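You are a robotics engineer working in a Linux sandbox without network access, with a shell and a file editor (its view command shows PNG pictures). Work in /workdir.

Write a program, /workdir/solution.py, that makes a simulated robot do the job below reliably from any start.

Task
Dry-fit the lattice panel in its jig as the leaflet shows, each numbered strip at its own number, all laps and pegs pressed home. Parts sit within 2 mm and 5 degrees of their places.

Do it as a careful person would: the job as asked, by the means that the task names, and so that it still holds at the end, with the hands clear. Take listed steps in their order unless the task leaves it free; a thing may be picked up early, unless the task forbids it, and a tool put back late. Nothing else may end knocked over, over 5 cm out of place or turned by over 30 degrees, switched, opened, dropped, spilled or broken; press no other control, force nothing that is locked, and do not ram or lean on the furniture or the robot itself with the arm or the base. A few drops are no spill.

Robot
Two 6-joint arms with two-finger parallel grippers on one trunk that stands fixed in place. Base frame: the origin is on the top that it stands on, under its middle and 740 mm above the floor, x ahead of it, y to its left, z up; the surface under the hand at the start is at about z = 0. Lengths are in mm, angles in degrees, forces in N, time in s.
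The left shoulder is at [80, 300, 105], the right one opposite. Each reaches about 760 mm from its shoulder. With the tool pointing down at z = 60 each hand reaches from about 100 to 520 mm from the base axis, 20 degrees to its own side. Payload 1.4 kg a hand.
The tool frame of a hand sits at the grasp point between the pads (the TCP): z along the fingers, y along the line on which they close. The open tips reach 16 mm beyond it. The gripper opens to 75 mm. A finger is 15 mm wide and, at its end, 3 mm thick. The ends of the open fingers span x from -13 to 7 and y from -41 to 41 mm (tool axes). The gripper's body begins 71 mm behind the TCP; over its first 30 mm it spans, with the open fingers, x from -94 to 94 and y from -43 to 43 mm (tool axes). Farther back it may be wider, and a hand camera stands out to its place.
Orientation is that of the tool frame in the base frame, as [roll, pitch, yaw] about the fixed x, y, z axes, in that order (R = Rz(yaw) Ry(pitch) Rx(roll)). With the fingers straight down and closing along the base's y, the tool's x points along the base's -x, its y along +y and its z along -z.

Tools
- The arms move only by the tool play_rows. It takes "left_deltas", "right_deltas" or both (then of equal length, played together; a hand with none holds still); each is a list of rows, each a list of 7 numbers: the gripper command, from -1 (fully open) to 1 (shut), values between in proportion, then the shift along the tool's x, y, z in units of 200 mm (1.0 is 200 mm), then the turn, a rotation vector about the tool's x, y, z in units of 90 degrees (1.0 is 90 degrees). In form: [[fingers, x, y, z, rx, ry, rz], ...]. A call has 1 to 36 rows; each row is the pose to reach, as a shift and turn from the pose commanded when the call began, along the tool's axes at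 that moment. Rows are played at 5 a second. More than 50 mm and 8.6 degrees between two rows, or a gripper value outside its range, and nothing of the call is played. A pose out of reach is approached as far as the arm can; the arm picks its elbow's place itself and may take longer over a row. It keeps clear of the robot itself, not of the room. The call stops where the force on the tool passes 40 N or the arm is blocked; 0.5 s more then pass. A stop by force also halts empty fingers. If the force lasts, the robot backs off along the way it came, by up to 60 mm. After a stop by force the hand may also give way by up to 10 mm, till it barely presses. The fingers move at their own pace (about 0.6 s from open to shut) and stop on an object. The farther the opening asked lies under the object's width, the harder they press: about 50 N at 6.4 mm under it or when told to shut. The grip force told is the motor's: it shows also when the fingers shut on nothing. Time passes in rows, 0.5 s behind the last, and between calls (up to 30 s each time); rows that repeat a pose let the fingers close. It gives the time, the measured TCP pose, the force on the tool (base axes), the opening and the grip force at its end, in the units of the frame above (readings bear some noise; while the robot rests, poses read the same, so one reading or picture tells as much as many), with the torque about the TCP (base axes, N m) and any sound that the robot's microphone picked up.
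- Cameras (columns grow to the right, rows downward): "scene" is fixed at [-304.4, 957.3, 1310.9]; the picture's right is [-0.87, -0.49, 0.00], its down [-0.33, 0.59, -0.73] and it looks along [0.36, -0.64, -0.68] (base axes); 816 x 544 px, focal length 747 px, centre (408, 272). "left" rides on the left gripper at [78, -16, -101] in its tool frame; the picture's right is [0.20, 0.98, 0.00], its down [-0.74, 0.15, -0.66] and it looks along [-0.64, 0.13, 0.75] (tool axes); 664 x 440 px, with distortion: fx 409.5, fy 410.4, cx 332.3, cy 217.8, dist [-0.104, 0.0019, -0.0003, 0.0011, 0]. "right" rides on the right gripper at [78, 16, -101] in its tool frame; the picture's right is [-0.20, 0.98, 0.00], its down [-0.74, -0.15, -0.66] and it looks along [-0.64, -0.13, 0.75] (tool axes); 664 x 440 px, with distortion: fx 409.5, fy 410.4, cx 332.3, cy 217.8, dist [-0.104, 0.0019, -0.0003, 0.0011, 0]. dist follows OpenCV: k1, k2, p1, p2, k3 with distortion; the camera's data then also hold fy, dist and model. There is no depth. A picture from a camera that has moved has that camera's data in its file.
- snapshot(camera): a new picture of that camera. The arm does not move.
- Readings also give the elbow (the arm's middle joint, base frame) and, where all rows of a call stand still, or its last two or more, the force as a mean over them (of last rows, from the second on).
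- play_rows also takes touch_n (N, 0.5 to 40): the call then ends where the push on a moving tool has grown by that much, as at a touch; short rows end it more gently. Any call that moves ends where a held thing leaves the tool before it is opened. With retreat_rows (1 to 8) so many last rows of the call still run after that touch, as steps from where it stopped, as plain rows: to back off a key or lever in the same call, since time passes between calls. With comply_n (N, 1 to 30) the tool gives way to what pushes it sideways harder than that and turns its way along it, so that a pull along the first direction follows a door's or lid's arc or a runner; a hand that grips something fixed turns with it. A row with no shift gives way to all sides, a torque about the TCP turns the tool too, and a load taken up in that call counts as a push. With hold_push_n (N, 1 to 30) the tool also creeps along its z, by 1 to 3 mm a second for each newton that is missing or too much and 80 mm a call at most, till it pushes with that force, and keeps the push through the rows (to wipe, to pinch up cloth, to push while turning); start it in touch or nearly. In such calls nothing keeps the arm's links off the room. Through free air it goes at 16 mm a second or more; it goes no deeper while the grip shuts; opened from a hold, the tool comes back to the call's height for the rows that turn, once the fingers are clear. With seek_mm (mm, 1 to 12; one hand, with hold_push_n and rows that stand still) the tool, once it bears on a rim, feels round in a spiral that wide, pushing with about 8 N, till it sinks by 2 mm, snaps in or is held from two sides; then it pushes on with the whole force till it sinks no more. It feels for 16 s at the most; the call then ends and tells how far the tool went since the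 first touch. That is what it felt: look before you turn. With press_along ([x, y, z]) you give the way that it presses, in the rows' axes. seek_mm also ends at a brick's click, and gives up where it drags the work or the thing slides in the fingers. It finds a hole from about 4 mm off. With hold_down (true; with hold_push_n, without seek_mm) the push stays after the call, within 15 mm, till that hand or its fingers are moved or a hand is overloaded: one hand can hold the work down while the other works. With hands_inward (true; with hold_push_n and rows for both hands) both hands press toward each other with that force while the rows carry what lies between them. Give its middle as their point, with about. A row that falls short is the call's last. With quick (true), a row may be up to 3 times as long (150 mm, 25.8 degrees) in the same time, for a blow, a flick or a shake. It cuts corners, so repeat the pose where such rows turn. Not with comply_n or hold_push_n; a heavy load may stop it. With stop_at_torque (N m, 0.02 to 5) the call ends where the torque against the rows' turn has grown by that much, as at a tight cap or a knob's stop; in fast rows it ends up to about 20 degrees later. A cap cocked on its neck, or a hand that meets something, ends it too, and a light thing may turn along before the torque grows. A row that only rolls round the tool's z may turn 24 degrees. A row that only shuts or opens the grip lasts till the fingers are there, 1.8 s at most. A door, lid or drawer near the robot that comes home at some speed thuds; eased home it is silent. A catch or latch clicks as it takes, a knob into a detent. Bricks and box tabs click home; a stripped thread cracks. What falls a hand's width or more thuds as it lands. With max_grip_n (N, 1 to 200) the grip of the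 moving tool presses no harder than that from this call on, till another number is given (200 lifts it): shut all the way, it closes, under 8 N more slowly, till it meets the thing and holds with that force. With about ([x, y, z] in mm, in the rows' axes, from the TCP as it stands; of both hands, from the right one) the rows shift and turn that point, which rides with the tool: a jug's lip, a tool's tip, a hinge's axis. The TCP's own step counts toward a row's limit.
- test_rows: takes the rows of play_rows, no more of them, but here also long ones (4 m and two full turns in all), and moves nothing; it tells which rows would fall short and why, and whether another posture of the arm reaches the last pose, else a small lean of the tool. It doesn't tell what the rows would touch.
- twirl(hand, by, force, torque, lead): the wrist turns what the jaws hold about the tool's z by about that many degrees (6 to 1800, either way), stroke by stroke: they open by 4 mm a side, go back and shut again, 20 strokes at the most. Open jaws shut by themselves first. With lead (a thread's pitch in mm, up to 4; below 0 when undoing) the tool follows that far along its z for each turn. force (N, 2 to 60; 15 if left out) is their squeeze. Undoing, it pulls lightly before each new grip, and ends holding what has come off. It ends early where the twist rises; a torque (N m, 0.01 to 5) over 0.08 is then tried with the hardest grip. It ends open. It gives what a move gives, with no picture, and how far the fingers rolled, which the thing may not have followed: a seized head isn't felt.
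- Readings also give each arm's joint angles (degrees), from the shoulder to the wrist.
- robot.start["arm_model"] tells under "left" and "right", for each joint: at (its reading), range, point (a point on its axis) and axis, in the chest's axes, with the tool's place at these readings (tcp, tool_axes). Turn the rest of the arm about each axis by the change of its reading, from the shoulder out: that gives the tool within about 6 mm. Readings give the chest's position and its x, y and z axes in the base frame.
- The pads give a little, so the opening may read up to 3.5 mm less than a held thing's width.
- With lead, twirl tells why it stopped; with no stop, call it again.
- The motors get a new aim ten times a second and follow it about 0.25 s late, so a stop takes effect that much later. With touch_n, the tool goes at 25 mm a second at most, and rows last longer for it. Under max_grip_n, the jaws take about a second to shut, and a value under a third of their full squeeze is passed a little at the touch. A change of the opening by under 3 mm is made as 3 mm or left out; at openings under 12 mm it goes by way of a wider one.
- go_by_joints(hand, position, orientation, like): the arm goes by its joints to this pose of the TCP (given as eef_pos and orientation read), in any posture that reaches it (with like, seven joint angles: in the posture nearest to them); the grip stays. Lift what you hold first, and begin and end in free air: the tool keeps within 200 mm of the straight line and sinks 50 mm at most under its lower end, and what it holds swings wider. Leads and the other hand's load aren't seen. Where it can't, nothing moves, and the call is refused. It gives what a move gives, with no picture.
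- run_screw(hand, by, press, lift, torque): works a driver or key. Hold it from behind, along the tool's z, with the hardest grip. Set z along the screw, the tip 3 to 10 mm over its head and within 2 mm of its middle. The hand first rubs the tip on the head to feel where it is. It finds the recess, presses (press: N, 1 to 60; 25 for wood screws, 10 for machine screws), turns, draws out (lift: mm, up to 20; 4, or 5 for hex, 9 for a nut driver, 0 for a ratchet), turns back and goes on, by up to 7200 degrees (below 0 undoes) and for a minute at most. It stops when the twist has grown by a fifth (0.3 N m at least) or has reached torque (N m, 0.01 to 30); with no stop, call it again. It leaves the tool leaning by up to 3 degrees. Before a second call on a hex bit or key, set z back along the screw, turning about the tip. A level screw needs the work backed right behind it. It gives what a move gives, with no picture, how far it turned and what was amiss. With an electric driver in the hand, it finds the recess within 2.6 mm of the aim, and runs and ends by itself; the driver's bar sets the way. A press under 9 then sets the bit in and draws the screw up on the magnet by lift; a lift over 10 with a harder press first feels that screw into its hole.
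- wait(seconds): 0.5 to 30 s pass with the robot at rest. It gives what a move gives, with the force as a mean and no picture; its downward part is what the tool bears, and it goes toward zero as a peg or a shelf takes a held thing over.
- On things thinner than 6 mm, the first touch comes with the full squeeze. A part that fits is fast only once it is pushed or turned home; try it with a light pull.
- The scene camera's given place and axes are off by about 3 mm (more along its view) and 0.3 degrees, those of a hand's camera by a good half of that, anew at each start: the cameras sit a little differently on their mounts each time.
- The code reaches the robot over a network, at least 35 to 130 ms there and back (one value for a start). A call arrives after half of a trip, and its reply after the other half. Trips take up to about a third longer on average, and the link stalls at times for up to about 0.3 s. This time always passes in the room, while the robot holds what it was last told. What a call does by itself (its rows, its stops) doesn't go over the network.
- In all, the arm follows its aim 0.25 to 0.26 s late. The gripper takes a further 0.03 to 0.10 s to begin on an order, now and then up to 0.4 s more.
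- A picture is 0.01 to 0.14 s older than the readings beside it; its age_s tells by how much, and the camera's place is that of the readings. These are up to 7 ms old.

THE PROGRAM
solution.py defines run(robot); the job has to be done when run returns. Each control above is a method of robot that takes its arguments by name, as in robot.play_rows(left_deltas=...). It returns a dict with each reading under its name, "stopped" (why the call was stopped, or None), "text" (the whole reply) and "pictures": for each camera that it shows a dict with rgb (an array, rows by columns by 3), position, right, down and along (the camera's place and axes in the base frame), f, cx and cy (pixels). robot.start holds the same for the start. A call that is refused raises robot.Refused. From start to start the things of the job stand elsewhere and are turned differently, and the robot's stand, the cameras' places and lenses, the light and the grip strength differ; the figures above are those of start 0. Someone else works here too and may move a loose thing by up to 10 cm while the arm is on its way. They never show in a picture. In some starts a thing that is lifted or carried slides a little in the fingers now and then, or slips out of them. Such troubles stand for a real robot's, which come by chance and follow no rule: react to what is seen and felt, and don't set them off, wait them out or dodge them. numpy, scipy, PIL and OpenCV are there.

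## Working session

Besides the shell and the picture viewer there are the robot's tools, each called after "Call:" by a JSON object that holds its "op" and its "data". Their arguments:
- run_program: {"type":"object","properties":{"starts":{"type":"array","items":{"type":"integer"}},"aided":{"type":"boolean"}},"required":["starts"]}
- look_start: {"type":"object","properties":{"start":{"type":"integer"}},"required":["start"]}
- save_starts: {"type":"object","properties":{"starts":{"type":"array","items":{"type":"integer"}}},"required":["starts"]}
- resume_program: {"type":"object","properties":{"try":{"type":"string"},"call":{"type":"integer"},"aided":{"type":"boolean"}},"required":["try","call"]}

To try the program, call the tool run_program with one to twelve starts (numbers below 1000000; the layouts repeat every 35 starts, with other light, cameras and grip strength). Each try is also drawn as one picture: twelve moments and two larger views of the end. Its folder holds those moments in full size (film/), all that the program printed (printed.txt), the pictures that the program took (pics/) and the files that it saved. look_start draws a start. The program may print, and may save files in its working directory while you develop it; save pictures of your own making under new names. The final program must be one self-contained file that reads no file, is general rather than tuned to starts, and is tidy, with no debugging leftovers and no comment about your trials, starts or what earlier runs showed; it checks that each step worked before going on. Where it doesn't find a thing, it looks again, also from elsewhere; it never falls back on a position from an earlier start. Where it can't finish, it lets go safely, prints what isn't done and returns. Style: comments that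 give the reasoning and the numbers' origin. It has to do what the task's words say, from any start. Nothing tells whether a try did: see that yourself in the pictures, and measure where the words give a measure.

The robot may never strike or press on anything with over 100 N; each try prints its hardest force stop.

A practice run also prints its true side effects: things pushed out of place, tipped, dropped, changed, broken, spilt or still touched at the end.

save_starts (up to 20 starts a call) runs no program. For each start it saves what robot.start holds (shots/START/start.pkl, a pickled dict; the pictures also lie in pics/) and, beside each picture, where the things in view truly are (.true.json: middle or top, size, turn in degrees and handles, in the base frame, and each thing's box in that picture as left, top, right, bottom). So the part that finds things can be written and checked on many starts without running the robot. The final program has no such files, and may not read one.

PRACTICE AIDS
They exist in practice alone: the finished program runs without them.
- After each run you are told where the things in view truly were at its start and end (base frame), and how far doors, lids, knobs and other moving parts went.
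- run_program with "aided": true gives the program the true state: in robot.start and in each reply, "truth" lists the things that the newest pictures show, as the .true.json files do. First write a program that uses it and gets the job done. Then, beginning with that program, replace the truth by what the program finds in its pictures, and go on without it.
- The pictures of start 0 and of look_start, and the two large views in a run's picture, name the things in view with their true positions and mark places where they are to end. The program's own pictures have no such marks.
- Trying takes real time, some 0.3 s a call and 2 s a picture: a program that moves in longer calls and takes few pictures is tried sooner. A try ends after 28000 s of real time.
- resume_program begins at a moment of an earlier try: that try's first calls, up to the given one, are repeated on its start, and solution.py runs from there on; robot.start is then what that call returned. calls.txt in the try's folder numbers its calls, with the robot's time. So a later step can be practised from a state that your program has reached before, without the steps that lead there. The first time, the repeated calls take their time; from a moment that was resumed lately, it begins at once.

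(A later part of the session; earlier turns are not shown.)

```bash
cd /workdir && cat src/d_arm.py
```

```text
# ------------------------------------------------------------------------------------------------
# An arm's build: the joint axes of robot.start['arm_model'], the gripper as pictures show it
# ------------------------------------------------------------------------------------------------

SIDES = {'left': 1, 'right': -1}
UPPER_ARM, FOREARM, WRIST = 264, (-60, 245), 74
DOWN = turn(Y, 180)                     # tool axes with the fingers pointing down
TOOL = shift(-44, 0, -166.3) @ DOWN     # the TCP lies 44 mm beside the roll axis
TIP = 16                                # from the TCP to the fingertips
# Where the hand cameras are told to sit, in the tool's axes.
MOUNTS = {'left': twist([78.4, -15.8, -101.5, -34.354, -27.971, 74.70]),
          'right': twist([78.4, 15.9, -101.5, -29.514, -36.2475, 96.824])}
# The joints' ranges; the elbow is straight at 14 degrees, and is kept well bent.
LOWEST, HIGHEST = np.array([-148, -88, 26, -88, -88, -118]), np.array([148, 118, 175, 88, 88, 118])


def links(q):
    """The frames behind the six joints, seen from the arm's root; the last one is the tool's."""
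    q = np.moveaxis(q, -1, 0)
    return list(itertools.accumulate(
        [turn(Z, q[0]), shift(20) @ turn(Y, q[1]), shift(z=UPPER_ARM) @ turn(Y, q[2]),
         shift(FOREARM[0], 0, FOREARM[1]) @ turn(Y, q[3] - 180), shift(z=-WRIST) @ turn(X, q[4]),
         turn(Z, q[5]) @ TOOL], np.matmul))


def joints(tool):
    """The joint angles for a tool pose seen from the root, elbow up; NaN where out of reach."""
    flange = tool @ inv(TOOL)
    x, y, z = np.moveaxis(flange[..., :3, 3], -1, 0)
    swing = np.arctan2(y, x)
    M = turn(Z, -np.degrees(swing)) @ flange
    pitch = np.arctan2(M[..., 0, 2], M[..., 2, 2])
    out, up = np.hypot(x, y) - 20 + WRIST * np.sin(pitch), z + WRIST * np.cos(pitch)
    forearm = np.hypot(*FOREARM)
    cosine = (out ** 2 + up ** 2 - UPPER_ARM ** 2 - forearm ** 2) / (2 * UPPER_ARM * forearm)
    bend = np.arccos(np.where(np.abs(cosine) <= 1, cosine, np.nan))
    shoulder = np.arctan2(out, up) - np.arctan2(forearm * np.sin(bend),
                                                UPPER_ARM + forearm * cosine)
    elbow = bend + np.arctan2(-FOREARM[0], FOREARM[1])
    return np.degrees(np.stack([swing, shoulder, elbow, pitch + np.pi - shoulder - elbow,
                                np.arcsin(-M[..., 1, 2].clip(-1, 1)),
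                                np.arctan2(M[..., 1, 0], M[..., 1, 1])], -1))


def leeway(q):
    """Degrees to the nearest joint limit."""
    return np.nan_to_num(np.minimum(q - LOWEST, HIGHEST - q).min(-1), nan=-99)


def torques(frames, point, force):
    """What a force at a point does to each joint (N m), all seen from the arm's root."""
    axes = np.stack([T[..., :3, axis] for T, axis in zip(frames, (Z, Y, Y, Y, X))]
                    + [-frames[5][..., :3, Z]], -2)
    pivots = np.stack([T[..., :3, 3] for T in frames[:5] + frames[4:5]], -2)
    return (np.cross(point[..., None, :] - pivots, force) * axes).sum(-1) / 1000


def own_weight(q):
    """The joint torques of the arm's own weight. Rough masses do, as only their trend is used."""
    frames = links(q)
    _, shoulder, elbow, wrist, yaw, tool = (T[..., :3, 3] for T in frames)
    masses = ((1, (shoulder + elbow) / 2, 1.4), (2, (elbow + wrist) / 2, 1), (3, yaw, .4),
              (5, .36 * tool + .64 * yaw, .9))
    return sum(torques(frames, point, (0, 0, -9.81 * kg)) * (np.arange(6) <= last)
               for last, point, kg in masses)


# A finger by its cross-sections: tool z, x of its back edge, thickness. Its front is at x = 5.5.
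FINGER = np.array([(16, -6, 2.7), (-10, -22, 8.5), (-35, -48, 19), (-62, -94, 30)])


def gripper_shape(opening):
    """What the gripper hides in its own camera's picture, with 2 mm to spare."""
    shape = Shape()
    for side in (-1, 1):
        rings = [[(x, side * (opening / 2 + y), z + 2) for x in (back - 2, 7.5)
                  for y in (-2, thickness + 2)] for z, back, thickness in FINGER]
        for lower, upper in zip(rings, rings[1:]):
            shape.hull(lower + upper, BLACK)
        shape.hull([(x, side * y, z) for x in (-94, 7.5) for z in (-52, -80)
                    for y in (opening / 2 - 2, opening / 2 + 29)], BLACK)
    shape.hull([(x, y - opening / 2, z) for x in (-3, 7) for y in (-28, 38) for z in (-61, -75)],
               BLACK)
    shape.hull([(x, y, z) for x in (0, 5) for y in (-70, 70) for z in (-68, -90)], BLACK)
    return shape


def hand_balls(side, opening):
    """Balls (x, y, z, radius) that fill the hand, in the tool's axes; bulky bits get some room."""
    balls = []
    for z in (14.6, 11, 6.5, 1, -6, -14, -24, -37, -54):
        back, thickness = (np.interp(-z, -FINGER[:, 0], FINGER[:, k]) for k in (1, 2))
        radius = thickness / 2
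        balls += [(x, sign * (opening / 2 + radius), z, radius) for sign in (-1, 1)
                  for x in np.linspace(back + radius, 5.5 - radius, 4)]
    balls += [(x, y, -77, 19) for x in (-80, -44, -8) for y in (-32, 0, 32)]
    balls += [(-44, 0, z, 38) for z in (-110, -145)]
    balls += [(x, -SIDES[side] * 16, -115, radius) for x, radius in ((20, 14), (50, 14), (87, 27))]
    return np.array(balls)


# Balls that fill the arm, for each link of links() in its own axes, with 5 mm to spare.
LINK_BALLS = {1: [(0, 0, z, 45) for z in (70, 135, 200)] + [(0, 0, 264, 62)],
              2: [(-55, 0, 35, 55), (-60, 0, 105, 43), (-60, 0, 175, 40), (-60, 0, 245, 45)],
              3: [(0, 0, -WRIST, 42), (85, 0, -WRIST, 46)]}
# Folded up and back, the arm is clear of the bench, of the walls and of the other arm's work.
PARKED = np.array([20, -45, 100, 84, 0, 0])


class Calibration:
    """Where the tool truly is for given readings, learnt from pictures of the jig.

    The unknowns, six of each, with what is usual for these arms: the pose of the root, the
    joints' zero errors, their bending under load (degrees per N m), their play (degrees to either
    side), and the pose of the camera on its mount.
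    """

    USUAL = np.array([0] * 12 + [0, .04, 0, .75, .8, 0] + [.13, .04, .03, .05, .06, .03] + [0] * 6)
    SPREAD = np.array([8, 8, 5, .7, .7, .7, 1.5, 1, 1, 2.5, 3, 3, 0, .04, .06, .3, .3, 0,
                       .06, .03, .03, .03, .03, .03, 1.2, 1.2, 1.2, .17, .17, .17])
    SCATTER = np.array([.3, .3, .3, .06, .06, .06])  # what this model leaves unexplained

    def __init__(self, root, mount):
        self.nominal_root, self.nominal_mount = root, mount
        self.z = np.zeros(len(self.USUAL))  # the unknowns, in units of their spread
        self.covariance = np.eye(len(self.z))
        self.sightings = []

    def unknowns(self, z=None):
        return np.split(self.USUAL + self.SPREAD * (self.z if z is None else z), 5, -1)

    @property
    def root(self):
        return self.nominal_root @ twist(self.unknowns()[0])

    @property
    def mount(self):
        return self.nominal_mount @ twist(self.unknowns()[4])

    def true_joints(self, q, heading=0, z=None):
        _, zero, bending, play, _ = self.unknowns(z)
        return q + zero + bending * own_weight(q) - play * heading

    def readings(self, true, heading=0):
        q = 2 * true - self.true_joints(true, heading)
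        return q + true - self.true_joints(q, heading)

    def tool(self, q, heading=0):
        return self.root @ links(self.true_joints(q, heading))[-1]

    def camera(self, q, heading, z):
        root, *_, mount = self.unknowns(z)
        return (self.nominal_root @ twist(root) @ links(self.true_joints(q, heading, z))[-1]
                @ self.nominal_mount @ twist(mount))

    def slopes(self, q, heading):
        """The camera's poses for stacked readings, and their twists for each unknown."""
        step = 1e-3
        trials = self.z + np.vstack([0 * self.z, step * np.eye(len(self.z))])
        cameras = self.camera(q[:, None], heading[:, None], trials)
        twists = untwist(inv(cameras[:, :1]) @ cameras[:, 1:])
        return cameras[:, 0], twists.swapaxes(1, 2) / step

    def expect(self, q, heading):
        """The camera's pose, and the covariance of a twist about it."""
        (camera,), (J,) = self.slopes(q[None], heading[None])
        return camera, J @ self.covariance @ J.T + variances(*2 * self.SCATTER)

    def learn(self, q, heading, camera, information):
        """Adds a measured camera pose. Those taken near the newest one count most."""
        self.sightings.append((q, heading, camera, np.linalg.inv(information + 1e-6 * np.eye(6))))
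        qs, headings, cameras, covariances = (np.array(a) for a in zip(*self.sightings))
        distance = np.tanh(norm(qs - q, axis=1) / 30)
        firmness = np.linalg.inv(covariances + variances(*self.SCATTER)
                                 * (1 + 8 * distance[:, None, None]))
        for count in range(4):
            expected, J = self.slopes(qs, headings)
            misses = untwist(inv(expected) @ cameras)
            surprise = np.einsum('ni,nij,nj->n', misses, firmness, misses) if count else 0 * distance
            weighted = J.swapaxes(1, 2) @ firmness / (1 + surprise / 16)[:, None, None]
            self.covariance = np.linalg.inv((weighted @ J).sum(0) + np.eye(len(self.z)))
            self.z = self.z + self.covariance @ ((weighted @ misses[..., None]).sum(0)[:, 0]
                                                 - self.z)


class Trouble(Exception):
    """A step didn't go as planned; the caller looks again and makes a new plan."""


class Arm:
    """Moves one arm along paths of joint readings. Poses given to it are true world poses."""

    FRICTION = np.array([.18, .55, .35, .22, .22, .25])  # degrees by which the joints trail
    STIFFNESS = np.radians([80, 80, 80, 15, 15, 15])  # N m per degree of that trailing

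    def __init__(self, robot, side):
        self.robot, self.side = robot, side
        self.root = shift(60, 300 * SIDES[side], 105)  # in the base frame
        self.calibration = self.load = None
        self.heading = np.zeros(6)  # which way each joint last moved, -1 to 1
        self.opening = 75
        self.read(robot.start)
        self.plan = self.aim = self.q  # where the joints should be, and what they are told
        self.adrift = True             # the pose that the robot counts rows from isn't known

    def read(self, reply):
        axes = Rotation.from_euler('xyz', reply[self.side + '_orientation'], degrees=True)
        self.q = joints(inv(self.root) @ pose(reply[self.side + '_eef_pos'], axes.as_matrix()))
        self.gap = reply[self.side + '_opening']
        self.force = np.array(reply[self.side + '_contact_force'])

    @property
    def tool(self):
        return self.calibration.tool(self.q, self.heading)

    @property
    def planned(self):
        return self.calibration.tool(self.plan, self.heading)

    def solve(self, tools, heading=0):
        true = joints(inv(self.calibration.root) @ tools)
        return self.calibration.readings(true, heading)

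    def anchor(self):
        """Rows count from the commanded pose; go_by_joints is the way to set that outright."""
        tool = self.root @ links(self.plan)[-1]
        angles = Rotation.from_matrix(tool[:3, :3]).as_euler('xyz', degrees=True)
        try:
            self.read(self.robot.go_by_joints(hand=self.side, position=tool[:3, 3].tolist(),
                                              orientation=angles.tolist()))
        except self.robot.Refused:
            return
        self.aim, self.adrift = self.plan, False

    def play(self, aims):
        """Sends joint aims as rows, five a second, with more in between where steps are long."""
        tools = links(np.array([self.aim, *aims]))[-1]
        steps = untwist(inv(tools[:-1]) @ tools[1:])
        counts = np.maximum(norm(steps[:, :3], axis=1) / 46, norm(steps[:, 3:], axis=1) / 8) + 1
        aims = np.vstack([np.linspace(a, b, int(count) + 1)[1:]
                          for a, b, count in zip([self.aim, *aims], aims, counts)])
        for start in range(0, len(aims), 36):
            batch = np.array(aims[start:start + 36])
            steps = untwist(inv(links(self.aim)[-1]) @ links(batch)[-1])
            rows = np.c_[np.full(len(batch), 1 - self.opening / 37.5),
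                         steps[:, :3] / 200, steps[:, 3:] / 90]
            before = self.q
            try:
                reply = self.robot.play_rows(**{self.side + '_deltas': rows.tolist()})
            except self.robot.Refused as refusal:
                self.plan = self.aim
                raise Trouble(f'the {self.side} arm refused a move: {refusal}')
            self.read(reply)
            # A joint turns back only once its aim has crossed the band of friction.
            follower = before
            for aim in batch:
                moved = follower.clip(aim - self.FRICTION, aim + self.FRICTION) - follower
                follower, self.heading = follower + moved, (self.heading + moved / .15).clip(-1, 1)
            self.aim = batch[-1]
            if reply['stopped'] or 'out of reach' in reply['text']:
                self.plan = self.aim = self.q
                self.adrift = True
                raise Trouble(f'the {self.side} arm was stopped: {reply["stopped"] or "at its reach"}')

    def follow(self, path, extra=0):
        """Plays a path with each aim a little ahead of its joint, to make up for the friction."""
        lead = (self.aim - self.plan - self.bearing(self.plan)).clip(-self.FRICTION, self.FRICTION)
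        aims = []
        for step in np.diff([self.plan, *path], axis=0):
            lead = (lead + step / .08 * self.FRICTION).clip(-self.FRICTION, self.FRICTION)
            aims.append(lead)
        self.plan = path[-1]
        self.play(path + np.array(aims) + self.bearing(path) + extra)

    def bearing(self, q):
        """How far the aims have to lie beyond the joints to carry the load."""
        if not self.load:
            return 0
        part, seat = self.load
        frames = links(q)
        return torques(frames, (frames[-1] @ seat)[..., :3, 3], (0, 0, part.kind.weight)) \
            / self.STIFFNESS

    def sweep(self, waypoints):
        """Goes through waypoints by the joints, easing in and out so that no corner is cut."""
        path = []
        for a, b in zip([self.plan, *waypoints], waypoints):
            tools = links(np.linspace(a, b, 11))[-1]
            steps = untwist(inv(tools[:-1]) @ tools[1:])
            # Rows may be 50 mm and 8.6 degrees apart; the easing is 1.5 times as fast mid-way.
            rows = 15 * max(norm(steps[:, :3], axis=1).max() / 42,
                            norm(steps[:, 3:], axis=1).max() / 7.2)
            t = np.linspace(0, 1, int(rows) + 3)[1:, None]
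            path += list(a + (b - a) * t * t * (3 - 2 * t))
        self.follow(np.array(path + path[-1:]))

    def line(self, target, step=8):
        """The readings along a straight line of the tool, so many mm apart at the most."""
        start = self.planned
        way = untwist(inv(start) @ target)
        count = int(max(norm(way[:3]) / step, norm(way[3:]) / step * 3)) + 1
        path = self.solve(start @ twist(way * np.arange(1, count + 1)[:, None] / count),
                          self.heading)
        if leeway(path).min() < 0:
            raise Trouble(f'the {self.side} arm does not reach that far')
        return path

    def move(self, *targets, step=8):
        start, path = self.plan, []
        try:
            for target in targets:
                path += list(self.line(target, step))
                self.plan = path[-1]
        finally:
            self.plan = start
        self.follow(np.array(path + path[-1:]))

    def settle(self, target, tolerance=.7, tries=3):
        """Works the joints that have stuck short of a pose or gone past it."""
        for _ in range(tries):
            miss = untwist(inv(target) @ self.tool)
            if norm(miss[:3]) < tolerance and norm(miss[3:]) < tolerance / 2:
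                return
            self.plan = self.solve(target, self.heading)
            error = self.plan - self.q
            # A stuck joint breaks away with a jump of about 0.3 degrees; less can't be mended.
            lead = np.maximum((self.aim - self.q) * np.sign(error) - .15, .8 * self.FRICTION)
            self.play([np.where(np.abs(error) > .15, self.plan + lead * np.sign(error), self.aim)])

    def pushing(self, point, force):
        """How far the aims have to lie beyond the joints to exert a force at a point."""
        root = inv(self.calibration.root)
        frames = links(self.calibration.true_joints(self.plan))
        return torques(frames, apply(root, point), root[:3, :3] @ force) / self.STIFFNESS

    def grip(self, opening):
        """Moves the fingers. Aims that lead would let the arm creep on as they shake it."""
        self.opening = opening
        self.play([self.aim if self.load else self.q] * 3)
```

```bash
cd /workdir && cat src/e_finding.py src/f_planning.py
```

```text
# ------------------------------------------------------------------------------------------------
# Finding the jig and the parts in a picture
# ------------------------------------------------------------------------------------------------

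RED = .18          # halfway between the redness of the parts and that of everything else
PEG_RED = .115     # the same for the paler pegs
STOCK = [(kind.shape, slot) for kind, slots in SLOTS.items() for slot in slots]


def find_jig(view):
    """The jig's pose in the base frame from a scene picture, or None."""
    cell, half = 5, 100  # a plan of the bench in cells of 5 mm, and the template's half size
    xs, ys = np.arange(-700, 1200, cell), np.arange(-1100, 1100, cell)
    plan = np.stack(np.broadcast_arrays(xs[:, None], ys, FLOOR), -1)
    xy = view.project(plan)[0]
    seen = view.inside(xy)
    # Most of what lies before the robot is bare bench.
    before = seen & (np.abs(plan[..., 0] - 250) < 300) & (np.abs(plan[..., 1]) < 450)
    view.grey = np.median(view.sample(view.hue, xy)[before], 0)
    yellow = (view.sample(view.yellowness(), xy).clip(0, .35) * seen).astype('f4')
    cells = np.stack(np.meshgrid(*[np.arange(-half, half + 1)] * 2, indexing='ij'), -1)
    above = shift(z=1e5) @ turn(X, 180)
    material = cast(above, FIXTURE, cells.reshape(-1, 2) * (1, -1) * cell / 1e5)[1]
    template = np.select([material == PINE, material == PLY], [1, .45]).reshape(cells.shape[:2])
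    template = (template - cv2.GaussianBlur(template, (0, 0), 6)).astype('f4')
    found = []
    for yaw in range(0, 360, 3):
        turned = cv2.warpAffine(template, cv2.getRotationMatrix2D((half, half), yaw, 1),
                                template.shape)
        _, score, _, (j, i) = cv2.minMaxLoc(cv2.matchTemplate(yellow, turned, cv2.TM_CCORR))
        found.append((score, xs[i + half], ys[j + half], yaw))
    _, x, y, yaw = max(found)
    jig = shift(x, y) @ turn(Z, yaw)
    view.camera = inv(jig) @ view.told
    fit = Fit(view, FIXTURE, STOCK + [LEAFLET], pose(), variances(5, 5, 2, .2, .2, 1.5))
    if fit.share < .25:
        return None
    view.camera = inv(fit.move) @ view.camera
    return jig @ fit.move


class Survey:
    """A picture compared with the model at every second pixel."""

    STEP = 2

    def __init__(self, view, things):
        self.view, self.things = view, things + view.hand
        self.rays = view.grid(self.STEP)
        depth, material, _, which = cast(view.camera, self.things, self.rays.reshape(-1, 2))
        self.depth, self.material, self.which = (a.reshape(self.rays.shape[:2])
                                                 for a in (depth, material, which))
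        self.points = apply(view.camera, np.dstack([self.rays * self.depth[..., None], self.depth]))
        x0, x1, y0, y1 = BENCH_AREA
        self.on_bench = ((self.points[..., :2] > (x0, y0))
                         & (self.points[..., :2] < (x1, y1))).all(-1)
        self.red = view.redness()[::self.STEP, ::self.STEP]

    def bench_hue(self):
        """The hue of the bare bench, if enough of it is in view."""
        bare = self.on_bench & (self.material == BENCH)
        if bare.mean() > .04:
            return np.median(self.view.hue[::self.STEP, ::self.STEP][bare], 0)
        return None

    def strays(self, level=RED):
        """Masks of the patches of wood that the model doesn't explain, largest first."""
        explained = np.isin(self.material, (WOOD, DOWEL, BLACK, PAPER)).astype('u1')
        explained = cv2.dilate(explained, np.ones((3, 3))) > 0
        bright = self.view.ycc[::self.STEP, ::self.STEP, 0] > 15
        wood = (self.red > level) & bright & self.on_bench & ~explained
        # The white tallies and the dark notches would cut a strip into pieces.
        size = int(9 * self.view.f / np.median(self.depth) / self.STEP) * 2 + 1
        joined = cv2.morphologyEx(wood.astype('u1'), cv2.MORPH_CLOSE, np.ones((min(size, 9),) * 2))
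        count, labels = cv2.connectedComponents(joined)
        area = (self.depth * self.STEP / self.view.f) ** 2  # of a pixel, in square mm
        areas = np.bincount(labels[wood], area[wood], count)
        return [wood & (labels == k) for k in np.argsort(-areas) if k and areas[k] > 120]

    def outline(self, patch, z):
        """A patch laid on the plane at z: its middle with x along it, its length and width."""
        points = self.view.on_plane(self.rays[patch], z)
        weights = self.depth[patch] ** 3
        along = np.linalg.eigh(np.cov(points[:, :2].T, aweights=weights))[1][:, 1]
        frame = turn(Z, np.degrees(np.arctan2(along[1], along[0])))
        low, high = np.percentile(apply(inv(frame), points), (.3, 99.7), axis=0)
        return frame @ pose((low + high) / 2), *(high - low)[:2]

    def silhouette(self, kind, T):
        """The pixels at which a part in that pose would show."""
        depth, _, _, which = cast(self.view.camera, [(kind.shape, T)], self.rays.reshape(-1, 2))
        return ((which == 0) & (depth < self.depth.ravel() + 1)).reshape(self.depth.shape)

    def coloured(self, kind, silhouette):
        """How much of a silhouette has the part's colour."""
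        level = PEG_RED if kind is PEG else RED
        return (self.red[silhouette] > level).mean() if silhouette.any() else 0.


def tally_scores(view, T, others):
    """How well 1 to 7 white bars fit the top of a cross strip; None if it doesn't show well."""
    along = np.arange(-14, 14.1, .25)
    points = apply(T, np.stack(np.broadcast_arrays(along, [[-1.5], [0], [1.5]], CROSS.height), -1))
    xy, depth = view.project(points)
    hidden = cast(view.camera, others, xy.reshape(-1, 2))[0] < depth.ravel() - 1
    pixels = norm(view.pixel(xy[1, -1]) - view.pixel(xy[1, 0])) / 28  # per mm along the strip
    steep = view.camera[2, 3] - points[1, 56, 2] > .5 * norm(view.camera[:3, 3] - points[1, 56])
    if hidden.any() or not view.inside(xy).all() or pixels * TALLY < 4 or not steep:
        return None
    profile = view.sample(view.rgb, xy)[..., 2].mean(0)  # white stands out most in blue
    scores = []
    for number in NUMBER_Y:
        bars = TALLY * (np.arange(number) - (number - 1) / 2)
        # The strip may be a millimetre off along itself; two would turn a bar into a gap.
        trials = [np.exp(-(along[:, None] - bars - slip) ** 2 / (2 * .8 ** 2)).sum(1)
                  for slip in np.arange(-1, 1.1, .25)]
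        scores.append(max(np.corrcoef(profile, trial)[0, 1] for trial in trials))
    return np.array(scores)


# ------------------------------------------------------------------------------------------------
# Planning: room for the arm, ways through it, places to look from, and grasps
# ------------------------------------------------------------------------------------------------

def up(T, height):
    return shift(z=height) @ T


class Space:
    """The obstacles for one arm."""

    def __init__(self, arm, blocks):
        self.arm = arm
        frames, self.halves, self.radii = (np.array(a) for a in zip(*blocks))
        self.frames = inv(frames)

    def distance(self, points):
        """From each point (N x 3) to the nearest obstacle."""
        nearest = np.full(len(points), 200.)
        low, high = points.min(0), points.max(0)
        middles = apply(self.frames, [(low + high) / 2])[:, 0]
        close = (norm(np.maximum(np.abs(middles) - self.halves, 0), axis=1) - self.radii
                 < norm(high - low) / 2 + 120)
        for frame, half, radius in zip(self.frames[close], self.halves[close], self.radii[close]):
            beyond = np.abs(points @ frame[:3, :3].T + frame[:3, 3]) - half
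            deepest = np.maximum(np.maximum(beyond[:, 0], beyond[:, 1]), beyond[:, 2])
            outside = np.maximum(beyond, 0)
            away = np.sqrt(np.einsum('ij,ij->i', outside, outside)) + np.minimum(deepest, 0)
            nearest = np.minimum(nearest, away - radius)
        return nearest

    def clearance(self, q, opening, load=None):
        """The least gap around arm, hand and load (kind, pose in the tool), for stacked q."""
        calibration = self.arm.calibration
        frames = [calibration.root @ T for T in links(calibration.true_joints(q))]
        hand = hand_balls(self.arm.side, opening)
        if load:
            hand = np.vstack([hand, part_balls(*load)])
        groups = [(frames[5], hand)] + [(frames[k], np.array(b)) for k, b in LINK_BALLS.items()]
        least = np.full(len(q), 200.)
        for frame, balls in groups:
            middles = apply(frame, balls[:, :3])
            gaps = self.distance(middles.reshape(-1, 3)).reshape(len(q), -1) - balls[:, 3]
            least = np.minimum(least, gaps.min(1))
        # The hand against the arm's own foot and upper arm.
        for frame, zs, radius in ((frames[0], (-105, 0), 42), (frames[1], (0, UPPER_ARM), 48)):
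            local = apply(inv(frame) @ frames[5], hand[:, :3])
            local[..., 2] -= local[..., 2].clip(*zs)
            least = np.minimum(least, (norm(local, axis=2) - hand[:, 3]).min(1) - radius)
        return least

    def route(self, goal, opening, load, margin):
        """Waypoints from where the arm is to goal; None if no way is found."""
        ends = np.array([self.arm.plan, goal])
        end_tools, end_gaps = links(ends)[-1], self.clearance(ends, opening, load)

        def free(a, b):
            q = np.linspace(a, b, int(np.abs(b - a) @ (1, 1, .8, .5, .5, .4) / 2) + 3)
            # The full margin can't be had at ends that lie close to something; it is built up.
            away = norm(links(q)[-1][:, None, :3, 3] - end_tools[:, :3, 3], axis=2)
            needed = np.minimum((np.minimum(end_gaps, margin) - 1 + .12 * away).min(1), margin)
            return all((self.clearance(q[part], opening, load) >= needed[part]).all()
                       for part in (slice(2, None, 5), slice(None)) if len(q[part]))

        if free(*ends):
            return [goal]
        for attempt in range(150):
            heights = np.full(2, 30. * (attempt + 1)) if attempt < 4 else RANDOM.uniform(0, 200, 2)
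            stops = [raised(q, height) for q, height in zip(ends, heights)]
            if attempt >= 4:
                scatter = RANDOM.normal(0, min(attempt / 3, 25), (3, 6)) * (1, .6, .6, 1, 1, 2)
                stops = np.array([stops[0], np.mean(stops, 0), stops[1]]) \
                    + scatter * [[.3], [1], [.3]]
            way = [ends[0], *np.clip(stops, LOWEST + 3, HIGHEST - 3), goal]
            if all(free(a, b) for a, b in zip(way, way[1:])):
                for k in range(len(way) - 2, 0, -1):
                    if free(way[k - 1], way[k + 1]):
                        del way[k]
                return way[1:]
        return None


def raised(q, height):
    """The posture with the wrist so much higher, drawn in where the reach runs out."""
    tool = links(q)[-1]
    inward = -tool[:3, 3] * (1, 1, 0) / norm(tool[:2, 3])
    trials = joints(pose((0, 0, height) + np.arange(0, 200, 10)[:, None] * inward) @ tool)
    usable = trials[:, 2] > LOWEST[2] + 3
    return trials[usable.argmax()] if usable.any() else q


def part_balls(kind, T):
    if kind is PEG:
        return np.c_[apply(T, [(0, 0, z) for z in np.linspace(4, 31, 5)]), np.full(5, 4.5)]
    xs = np.linspace(-1, 1, int(kind.length / 14)) * (kind.length / 2 - 6)
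    ys, zs, radius = ((-8, 8), (8,), 9.5) if kind.width > kind.height else ((0,), (5, 13), 6)
    middles = list(itertools.product(xs, ys, zs))
    return np.c_[apply(T, middles), np.full(len(middles), radius)]


def viewpoints(arm, view, points, weights, distances, opening):
    """Postures that show weighted points, and how well: nothing hidden, from above and near."""
    count = 5000
    targets = points[RANDOM.choice(len(points), count, p=weights / weights.sum())]
    targets[::2] = weights @ points / weights.sum()
    root = arm.calibration.root
    swing = np.degrees(np.arctan2(*(targets[:, :2] - root[:2, 3]).T[::-1]))
    tools = (turn(Z, swing + RANDOM.uniform(-150, 150, count)) @ turn(X, RANDOM.normal(0, 15, count))
             @ DOWN @ turn(Y, RANDOM.uniform(-35, 35, count)))
    cameras = tools @ arm.calibration.mount
    rays = np.c_[RANDOM.uniform(-.5, .5, count), RANDOM.uniform(-.4, 0, count), np.ones(count)]
    rays *= RANDOM.uniform(*distances, count)[:, None] / norm(rays, axis=1, keepdims=True)
    cameras[:, :3, 3] = targets - (cameras[:, :3, :3] @ rays[..., None])[..., 0]
    q = arm.solve(cameras @ inv(arm.calibration.mount))
    keep = np.flatnonzero(leeway(q) > 5)[:500]
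    q, cameras = q[keep], cameras[keep]

    local = apply(inv(cameras), points)
    xy = local[..., :2] / np.maximum(local[..., 2:], 1)
    step = 8
    rays = view.grid(step)
    hand = [(gripper_shape(opening + 4), up(inv(arm.calibration.mount), 1000))]
    hidden = (cast(shift(z=1000), hand, rays.reshape(-1, 2))[3] == 0).reshape(rays.shape[:2])
    column, row = np.moveaxis((view.pixel(xy) / step).round().astype(int), -1, 0)
    seen = view.inside(xy, 20) & ~hidden[row.clip(0, len(hidden) - 1),
                                         column.clip(0, hidden.shape[1] - 1)]
    distance = norm(local, axis=2)
    steepness = (cameras[:, None, 2, 3] - points[:, 2]) / distance
    quality = ((steepness - .4) / .4).clip(0, 1) * (1.2 * distances[1] / distance).clip(0, 1) ** 3
    return q, (seen * quality) @ weights


def grasps(kind):
    """Tool poses on an upright part, and what speaks against each.

    The fingers close across the part. They may lean along it: leaning outward adds reach.
    """
    tools, costs = [], []
    flips = (0, 180) if len(kind.alike) == 1 else (0,)
    depths = (kind.depth, 5.5) if kind in (CROSS, LONG) else (kind.depth,)
    for hold, lean, flip, depth in itertools.product(kind.holds, range(-20, 41, 10), flips, depths):
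        tool = turn(Z, flip) @ DOWN @ turn(Y, -lean)
        tips = apply(tool, [(-6, 0, TIP), (5.5, 0, TIP)])
        # The middle of the pads' contact with the part goes to the hold.
        middle = tips[:, 0].mean() + tool[0, 2] / tool[2, 2] * depth / 2
        tools.append(shift(hold - middle, 0, kind.height - depth - tips[:, 2].min()) @ tool)
        costs.append((lean / 20) ** 2 + (hold / 40) ** 2 + 1.5 * (kind.depth - depth))
    return np.array(tools), np.array(costs)


HOVER = 32  # lifts a part out of any rack or notch with 15 mm to spare


def strain(arm, tools):
    """What speaks against working at these tool poses; inf if they are out of reach."""
    q = arm.solve(np.stack([tools, up(tools, HOVER + 4)]))
    room = leeway(q).min(0)
    return np.where(room > 3, 12 / np.maximum(room, 3), np.inf), q[0]
```

```bash
cd /workdir && cat src/g_workshop.py src/h_handling.py
```

```text
# ------------------------------------------------------------------------------------------------
# What is known about the bench, and how the arms look at it
# ------------------------------------------------------------------------------------------------

class Part:
    def __init__(self, kind):
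        self.kind = kind
        self.pose = None            # on the bench, in a rack or in the jig; None if held or lost
        self.fitted = False
        self.tallies = np.zeros(7)  # summed evidence for the numbers 1 to 7

    @property
    def thing(self):
        return self.kind.shape, self.pose

    @property
    def number(self):
        """The number on a cross strip, once it has been read beyond doubt."""
        second, best = np.sort(self.tallies)[-2:]
        return int(self.tallies.argmax()) + 1 if best > .8 and best - second > .05 else None


def middle(kind, T):
    return T @ shift(z=kind.height / 2)


class Workshop:
    CELL = 12

    def __init__(self, robot):
        self.robot = robot
        self.arms = [Arm(robot, side) for side in SIDES]
        self.parts = [Part(kind) for kind in KINDS for _ in range(kind.count)]
        self.base = None   # the base frame's pose in the world
        self.views = {}    # each camera's last picture
        # How much each cell of the bench is worth a look, and how often it has had one in vain.
        x0, x1, y0, y1 = BENCH_AREA
        self.cells = np.array(list(itertools.product(range(x0 + 20, x1 - 20, self.CELL),
                                                     range(y0 + 20, y1 - 20, self.CELL), [12])))
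        self.interest = np.ones(len(self.cells))
        self.puzzled = np.zeros(len(self.cells))

    # ---- the model ----

    def things(self, without=None):
        return FIXTURE + [LEAFLET] + [part.thing for part in self.parts
                                      if part.pose is not None and part is not without]

    def body(self):
        """The robot's mast, and the plates that the arms are screwed to."""
        blocks = [capsule((0, 0, 0), (0, 0, 15), 52), capsule((0, 0, 15), (0, 0, 90), 40),
                  capsule((0, 0, 90), (-155, 0, 550), 30),
                  capsule((-155, 0, 550), (-110, 0, 690), 80)]
        blocks += [block((24, 96), (y - 100, y + 100), (0, 1)) for y in (-300, 300)]
        return [(self.base @ frame, half, radius) for frame, half, radius in blocks]

    def blocks(self, without=None):
        """Obstacles other than the arms."""
        return self.body() + [(T @ frame, half, radius)
                              for shape, T in self.things(without) + [ROOM]
                              for frame, half, radius in shape.blocks]

    def taken(self, T):
        return any(part.pose is not None and norm(part.pose[:3, 3] - T[:3, 3]) < 12
                   for part in self.parts)

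    def space(self, arm, without=None, parked=False):
        """The obstacles for an arm, with the other one as it stands or as if it were parked."""
        other, = (each for each in self.arms if each is not arm)
        q = self.parking(other) if parked else other.q
        frames = [other.calibration.root @ T for T in links(other.calibration.true_joints(q))]
        balls = {0: [(0, 0, z, 46) for z in (-90, -45, 0, 30)], **LINK_BALLS,
                 5: hand_balls(other.side, other.opening)[-22:]}
        # The robot refuses to bring one arm closer than about 45 mm to the other.
        limbs = [(frames[k] @ pose(ball[:3]), np.zeros(3), ball[3] + (45 if k == 0 else 25))
                 for k in balls for ball in balls[k]]
        limbs.append((frames[5] @ shift(-10, 0, -10), np.array([16, 45, 26]), 25))
        return Space(arm, self.blocks(without) + limbs)

    def missing(self, kind=None):
        held = [arm.load[0] for arm in self.arms if arm.load]
        return [part for part in self.parts
                if part.pose is None and part not in held and kind in (None, part.kind)]

    def wonder(self, points, radius, worth):
        """Makes the cells near some points worth a look."""
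        points = points[::len(points) // 200 + 1]
        near = norm(self.cells[:, None, :2] - points[:, :2], axis=2).min(1) < radius
        self.interest[near] = np.maximum(self.interest[near], worth * .4 ** self.puzzled[near])
        return near

    def lose(self, part):
        """A part isn't where it was; someone may have moved it by up to 10 cm."""
        self.wonder(apply(part.pose, part.kind.shape.corners), 110, 30)
        part.pose, part.fitted, part.tallies = None, False, np.zeros(7)

    # ---- moving about ----

    @staticmethod
    def parking(arm):
        return PARKED * (SIDES[arm.side], 1, 1, 1, 1, 1.)

    def travel(self, arm, goal, opening=None, alone=True):
        """Takes an arm to a posture, keeping clear of everything; the other arm parks first."""
        for other in self.arms:
            if alone and other is not arm and np.abs(other.plan - self.parking(other)).max() > 1:
                self.travel(other, self.parking(other), alone=False)
        if arm.adrift:
            arm.anchor()
        opening = arm.opening if opening is None or arm.load else opening
        load = arm.load and (arm.load[0].kind, arm.load[1])
        width = arm.gap if load else max(opening, arm.opening)
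        # Until an arm is calibrated, its fingertips may be 25 mm from where they are read.
        margins = (16, 9) if len(arm.calibration.sightings) > 1 else (45, 30)
        space = self.space(arm)
        way = next(filter(None, (space.route(goal, width, load, m) for m in margins)), None)
        if way is None:
            raise Trouble(f'no free way for the {arm.side} arm')
        arm.opening = opening
        arm.sweep(way)

    def look_at(self, points, weights=None, arms=None, distances=(230, 330), variety=0.):
        """Takes a picture from where a free hand sees the points best."""
        weights = np.ones(len(points)) if weights is None else weights
        options = []
        for arm in arms or [arm for arm in self.arms if not arm.load]:
            q, worth = viewpoints(arm, self.views[arm.side], points, weights, distances, 12)
            worth = worth / weights.sum() * (1 - np.abs(q - arm.plan).max(1, initial=0) / 1500)
            for seen, *_ in arm.calibration.sightings[-5:]:
                worth *= 1 - variety * np.exp(-(norm(q - seen, axis=1) / 70) ** 2)
            best = np.argsort(-worth)[:60]
            margin = 25 if len(arm.calibration.sightings) > 1 else 55
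            if len(best):
                free = self.space(arm, parked=True).clearance(q[best], 12) > margin
                options += [(worth[k], arm, q[k]) for k in best[free][:3]]
        for _, arm, q in sorted(options, key=lambda option: -option[0]):
            try:
                self.travel(arm, q, 12)
            except Trouble:
                continue
            return self.look(arm)
        raise Trouble('no place to look from')

    # ---- looking ----

    def look(self, arm):
        """A picture from a hand. Whatever shows of the jig in it also calibrates that arm."""
        view = View(self.robot.snapshot(camera=arm.side)['pictures'][arm.side])
        view.grey, self.views[arm.side] = self.views[arm.side].grey, view
        calibration = arm.calibration
        arm.q = joints(inv(arm.root) @ view.told @ inv(MOUNTS[arm.side]))
        hand = [(gripper_shape(arm.gap), pose())]
        if arm.load:
            hand.append((arm.load[0].kind.shape, arm.load[1]))

        def aim(camera):
            view.camera = camera
            view.hand = [(shape, camera @ inv(calibration.mount) @ T) for shape, T in hand]

        camera, doubt = calibration.expect(arm.q, arm.heading)
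        aim(camera)
        known = [part for part in self.parts if part.pose is not None]
        landmarks = FIXTURE + [part.thing for part in known if part.fitted]
        others = [LEAFLET] + [part.thing for part in known if not part.fitted] + view.hand
        if len(calibration.sightings) < 2:
            others += STOCK
        else:
            doubt = 4 * doubt
        fit = Fit(view, landmarks, others, camera, doubt)
        view.anchored = fit.share > .45 and fit.count > (50 if calibration.sightings else 200)
        if view.anchored:
            aim(camera @ inv(twist(fit.x)))
            calibration.learn(arm.q, arm.heading, view.camera, fit.information)
        return view

    def survey(self, view, without=None):
        survey = Survey(view, self.things(without))
        grey = survey.bench_hue()
        if grey is not None and len(view.hand):
            view.grey = grey
            survey.red = view.redness()[::survey.STEP, ::survey.STEP]
        return survey

    def match(self, survey, kind, T, spread):
        """Fits a part near a pose: the fitted pose and a score, or None if it isn't there."""
        fit = Fit(survey.view, [(kind.shape, T)], survey.things, middle(kind, T), variances(*spread))
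        T = fit.move @ T
        silhouette = survey.silhouette(kind, T)
        if fit.share < .4 or fit.count < 20 or survey.coloured(kind, silhouette) < .6:
            return None
        # Wood right beside it means that the true part is longer, or lies elsewhere.
        mask = silhouette.astype('u1')
        rim = (cv2.dilate(mask, np.ones((11, 11))) > cv2.dilate(mask, np.ones((5, 5))))
        rim &= ~np.isin(survey.material, (WOOD, DOWEL, BLACK, PAPER))
        if survey.coloured(STILE, rim) > .06:
            return None
        return T, (fit.share - .3) * fit.count

    def shown(self, survey, kind, T):
        """How much of a part's length is in view, and how many of its ends."""
        points = apply(T, [(x, 0, kind.height) for x in np.linspace(-.5, .5, 21) * kind.length])
        xy, depth = survey.view.project(points)
        seen = survey.view.inside(xy, 6) & (cast(survey.view.camera, survey.things, xy)[0] > depth - 3)
        return seen.mean(), int(seen[0]) + int(seen[-1])

    def identify(self, survey, patch):
        """The missing part that a patch of wood is, with its pose; None if that isn't clear."""
        support = np.percentile(survey.points[patch][:, 2], 40)
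        found = []
        for kind in KINDS:
            if kind is PEG or not self.missing(kind):
                continue
            frame, length, _ = survey.outline(patch, support + kind.height / 2)
            spare = (kind.length - length) / 2
            if spare < -12:
                continue
            flips = (0, 180) if len(kind.alike) == 1 else (0,)
            for offset, flip in itertools.product((0,) if spare < 5 else (-spare, spare), flips):
                T = frame @ shift(offset, 0, -kind.height / 2) @ turn(Z, flip)
                if survey.coloured(kind, survey.silhouette(kind, T)) > .45:
                    result = self.match(survey, kind, T, (5, 3, 1, .3, .3, 2))
                    found += [(result[1], kind, result[0])] if result else []
        if found:
            _, kind, T = max(found, key=lambda each: each[0])
            share, ends = self.shown(survey, kind, T)
            if ends == 2 and share > .6 or ends == 1 and share * kind.length > 200:
                return self.missing(kind)[0], T
        return None

    def take_stock(self, view):
        """Updates all that is known about the loose parts from a hand's picture."""
        for part in self.parts:
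            if part.pose is not None and not part.fitted:
                survey = self.survey(view, part)
                silhouette = survey.silhouette(part.kind, part.pose)
                if self.well_seen(survey, part.kind, part.pose) \
                        and survey.coloured(part.kind, silhouette) < .3:
                    self.lose(part)
        survey = self.survey(view)
        for kind, slots in SLOTS.items():
            for slot in slots:
                if self.taken(slot) or not self.missing(kind) or not self.well_seen(survey, kind, slot):
                    continue
                if self.match(survey, kind, slot, (1.2 if kind is not PEG else .3, .4, .4, .3, .3, .3)):
                    self.missing(kind)[0].pose = slot
                    survey = self.survey(view)
        for _ in range(6):
            found = next(filter(None, (self.identify(survey, patch)
                                       for patch in survey.strays()[:5])), None)
            if found is None:
                break
            found[0].pose = found[1]
            survey = self.survey(view)
        for part in self.parts:
            if part.kind is CROSS and part.pose is not None and not part.fitted:
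                self.read_number(view, part)

        xy, depth = view.project(self.cells)
        seen = view.inside(xy, 15) & (depth < 500) & (view.camera[2, 3] > .45 * depth)
        seen[seen] = cast(view.camera, view.hand + [LEAFLET], xy[seen])[0] > depth[seen] - 5
        self.interest[seen] *= .02
        for patch in survey.strays():
            self.puzzled[self.wonder(view.on_plane(survey.rays[patch], 12), 45, 100)] += 1

    def well_seen(self, survey, kind, T):
        centre = middle(kind, T)[:3, 3]
        eye = survey.view.camera[:3, 3] - centre
        return self.shown(survey, kind, T)[0] > .6 and norm(eye) < 420 and eye[2] > .45 * norm(eye)

    def read_number(self, view, part):
        scores = tally_scores(view, part.pose, self.things(part) + view.hand)
        if scores is not None and scores.max() > part.tallies.max():
            part.tallies = scores

    def scan_scene(self):
        """Notes where the scene camera, too coarse to tell parts apart, shows unexplained wood."""
        view = View(self.robot.snapshot(camera='scene')['pictures']['scene'])
        view.camera, view.grey = self.views['scene'].camera, self.views['scene'].grey
        survey = Survey(view, self.things())
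        for patch in survey.strays():
            self.wonder(view.on_plane(survey.rays[patch], 9), 25, 100)

    def search(self, wanted):
        """Looks about until the wanted parts are found; says whether they are."""
        for attempt in range(30):
            if all(part.pose is not None for part in wanted):
                return True
            if attempt % 10 == 5:
                self.scan_scene()
            self.interest = np.maximum(self.interest, .01)
            chosen = RANDOM.choice(len(self.cells), 400, p=self.interest / self.interest.sum())
            try:
                self.take_stock(self.look_at(self.cells[chosen]))
            except Trouble:
                self.interest[chosen] *= .3
        return all(part.pose is not None for part in wanted)

    def begin(self):
        """Finds the jig, and calibrates both arms on it."""
        self.views = {name: View(picture) for name, picture in self.robot.start['pictures'].items()}
        jig = find_jig(self.views['scene'])
        for arm in self.arms:  # up and back, which is safe wherever things stand
            arm.anchor()
            arm.sweep([raised(arm.plan, 80).clip(LOWEST + 3, HIGHEST - 3), self.parking(arm)])
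        for _ in range(3):
            view = View(self.robot.snapshot(camera='scene')['pictures']['scene'])
            found = find_jig(view)
            if found is not None:
                jig, self.views['scene'] = found, view
                break
        if jig is None:
            raise Trouble('the jig was not found')
        self.base = inv(jig)
        for arm in self.arms:
            arm.calibration = Calibration(self.base @ arm.root, MOUNTS[arm.side])
        self.scan_scene()
        for arm in self.arms:
            # The jig's half and the racks on this arm's side, from five different directions.
            ys = (-190, 50) if arm.side == 'right' else (50, 420)
            points = np.array(list(itertools.product(np.linspace(-110, 170, 8),
                                                     np.linspace(*ys, 8), [FENCE])))
            for _ in range(12):
                view = self.look_at(points, arms=[arm], distances=(200, 330), variety=.9)
                if len(arm.calibration.sightings) > 2:
                    self.take_stock(view)
                if len(arm.calibration.sightings) == 5:
                    break
            else:
                raise Trouble(f'the {arm.side} camera does not make out the jig')


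# ------------------------------------------------------------------------------------------------
# Taking parts up and putting them down
# ------------------------------------------------------------------------------------------------

GRASPS = {kind: grasps(kind) for kind in KINDS}
REGRASP = 5  # costs as much as a grasp that leans by 45 degrees or is 90 mm off the middle


class Handler(Workshop):
    def ways_to_hold(self, arm, part, T, held):
        """For each grasp (a tool pose on the part) with the part at T: cost, tool pose, opening."""
        kind = part.kind
        tools = T @ kind.alike[:, None] @ held
        costs, q = strain(arm, tools)
        openings, usable = np.zeros(costs.shape), np.isfinite(costs)
        if usable.any():
            space = self.space(arm, part, parked=True)
            # The fingertips go down to 1.5 mm over rack or fence; the room beside them and around
            # the arm shows in the gap that is left a little higher up.
            higher = arm.solve(up(tools[usable], 6))
            widths = kind.width + np.array([9, 14, 20])
            tight = np.array([np.where(space.clearance(q[usable], width) > .5,
                                       21 / space.clearance(higher, width).clip(.1, 7) - 3 + cost,
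                                       np.inf) for width, cost in zip(widths, (2, .6, 0))])
            costs[usable] += tight.min(0)
            openings[usable] = widths[tight.argmin(0)]
        best = costs.argmin(0), np.arange(len(held))
        return costs[best], tools[best], openings[best]

    def grasp_costs(self, part, T):
        """By arm and grasp."""
        held, costs = GRASPS[part.kind]
        return np.array([self.ways_to_hold(arm, part, T, held)[0] + costs / 2 for arm in self.arms])

    def stopovers(self, part):
        """Poses in which a part can be left standing, to be taken anew."""
        kind = part.kind
        if kind is PEG:
            return np.array([T for T in PEG_SLOTS + CORNERS if not self.taken(T)])
        count = 6000
        places = apply(self.base, RANDOM.uniform((0, -500, 0), (500, 500, 0), (count, 3)))
        spots = shift(*places.T[:2]) @ turn(Z, 15 * RANDOM.integers(24, size=count))
        xs = np.linspace(-1, 1, 21) * (kind.length / 2 + 10)
        ys = np.array([-1, 1, -1, 0, 1]) * (kind.width / 2 + np.array([9, 9, 3, 0, 3]))
        points = apply(spots, list(itertools.product(xs, ys, [0])))
        x0, x1, y0, y1 = BENCH_AREA
        keep = ((points[..., :2] > (x0 + 20, y0)) & (points[..., :2] < (x1, y1))).all((1, 2))
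        spots, points = spots[keep], points[keep]
        # Only the bench, the fixture and the fitted frame are firm enough to stand on.
        firm = FIXTURE + [each.thing for each in self.parts
                          if each.fitted and each.kind in (STILE, RAIL)]
        heights = heights_of(firm, points).reshape(-1, len(xs), len(ys))
        tops = heights.max((1, 2))
        borne = (heights[:, :, 2:] > tops[:, None, None] - .3).all(2)
        keep = np.all([borne[:, (side * xs > .15 * kind.length) & (side * xs < .3 * kind.length)]
                       .any(1) for side in (-1, 1)], 0)
        spots, points = up(spots, tops)[keep], points[keep] + tops[keep, None, None] * (0, 0, 1)
        feet = [capsule(*apply(arm.calibration.root, [(0, 0, -105), (0, 0, 0)]), 50)
                for arm in self.arms]
        blocks = [(T @ frame, half, radius) for shape, T in self.things(part)
                  if not any(shape is each for each, _ in firm)
                  for frame, half, radius in shape.blocks]
        room = Space(None, blocks + self.body() + feet).distance(points.reshape(-1, 3))
        return spots[room.reshape(len(spots), -1).min(1) > 8][:250]

    def plan(self, part, goal):
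        """The best next move for a part: cost, arm, grasp, and the goal or a stopover."""
        def best(costs):
            arm, grasp = np.unravel_index(costs.argmin(), costs.shape)
            return costs.min(), self.arms[arm], grasp

        start, end = self.grasp_costs(part, part.pose), self.grasp_costs(part, goal)
        options = [(*best(start + end), goal)]
        if options[0][0] > start.min() + end.min() + REGRASP:
            spots = self.stopovers(part)
            held, costs = GRASPS[part.kind]
            tools = spots.reshape(-1, 1, 1, 4, 4) @ part.kind.alike[:, None] @ held
            rough = np.stack([strain(arm, tools)[0].min(1) + costs / 2 for arm in self.arms], 1)
            rough = (rough + start).min((1, 2)) + (rough + end).min((1, 2))
            for k in np.argsort(rough)[:40]:
                if rough[k] + REGRASP < min(option[0] for option in options):
                    there = self.grasp_costs(part, spots[k])
                    cost, arm, grasp = best(start + there)
                    options.append((cost + (there + end).min() + REGRASP, arm, grasp, spots[k]))
        return min(options, key=lambda option: option[0])

    def pick(self, part, arm, grasp):
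        """Takes a part up, after a last look at it from above."""
        kind = part.kind
        _, (tool,), (opening,) = self.ways_to_hold(arm, part, part.pose, GRASPS[kind][0][[grasp]])
        held = inv(part.pose) @ tool
        self.travel(arm, arm.solve(up(tool, HOVER)), opening)
        view = self.look(arm)
        found = self.match(self.survey(view, part), kind, part.pose, (2, 2, 1, .2, .2, 1))
        if found is None:
            self.take_stock(view)
            raise Trouble(f'the {kind.name} is not where it was')
        trace('refit', untwist(inv(part.pose) @ found[0]))
        part.pose = found[0]
        tool = part.pose @ held
        arm.move(up(tool, kind.depth + 6))
        arm.settle(up(tool, kind.depth + 6), 1)
        arm.move(tool, step=4)
        arm.settle(tool, 1, 2)
        miss = untwist(inv(tool) @ arm.tool)
        trace('at grasp', miss, arm.force)
        arm.grip(0)
        miss = untwist(inv(tool) @ arm.tool)
        trace('gripped', miss, arm.gap, arm.force)
        # The pads centre the part and square it to themselves.
        arm.load = part, inv(held @ twist(miss * (1, 0, 1, 0, 1, 0)))
        part.pose = None
        arm.move(up(tool, HOVER), step=5)
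        trace('lifted', arm.gap, arm.force)

    def look_in_hand(self, arm):
        """Looks past the held part, and measures how it sits in the fingers."""
        part, seat = arm.load
        view = self.look(arm)
        tool = view.camera @ inv(arm.calibration.mount)
        fit = Fit(view, view.hand[1:], view.hand[:1] + self.things(), tool,
                  variances(1.2, .6, .7, .3, .6, .3))
        trace('in hand', fit.x, fit.share, fit.count)
        arm.load = part, seat @ pose() if fit.share < .4 else twist(fit.x) @ seat
        return view

    def bring(self, arm, T, height):
        """Carries the held part to some height over T; returns the pose that it is to get there."""
        part, seat = arm.load
        (cost,), (tool,), _ = self.ways_to_hold(arm, part, up(T, 2.5), inv(seat)[None])
        tool = up(tool, -2.5)
        if np.isinf(cost):
            raise Trouble(f'the {part.kind.name} can not be brought there as it is held')
        self.travel(arm, arm.solve(up(tool, HOVER)))
        arm.move(up(tool, height), step=5)
        self.look_in_hand(arm)
        return tool @ seat

    def release(self, arm, T):
        part, _ = arm.load
        arm.grip(part.kind.width + 9)
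        arm.load, part.pose = None, T
        arm.move(up(arm.planned, HOVER), step=6)
```

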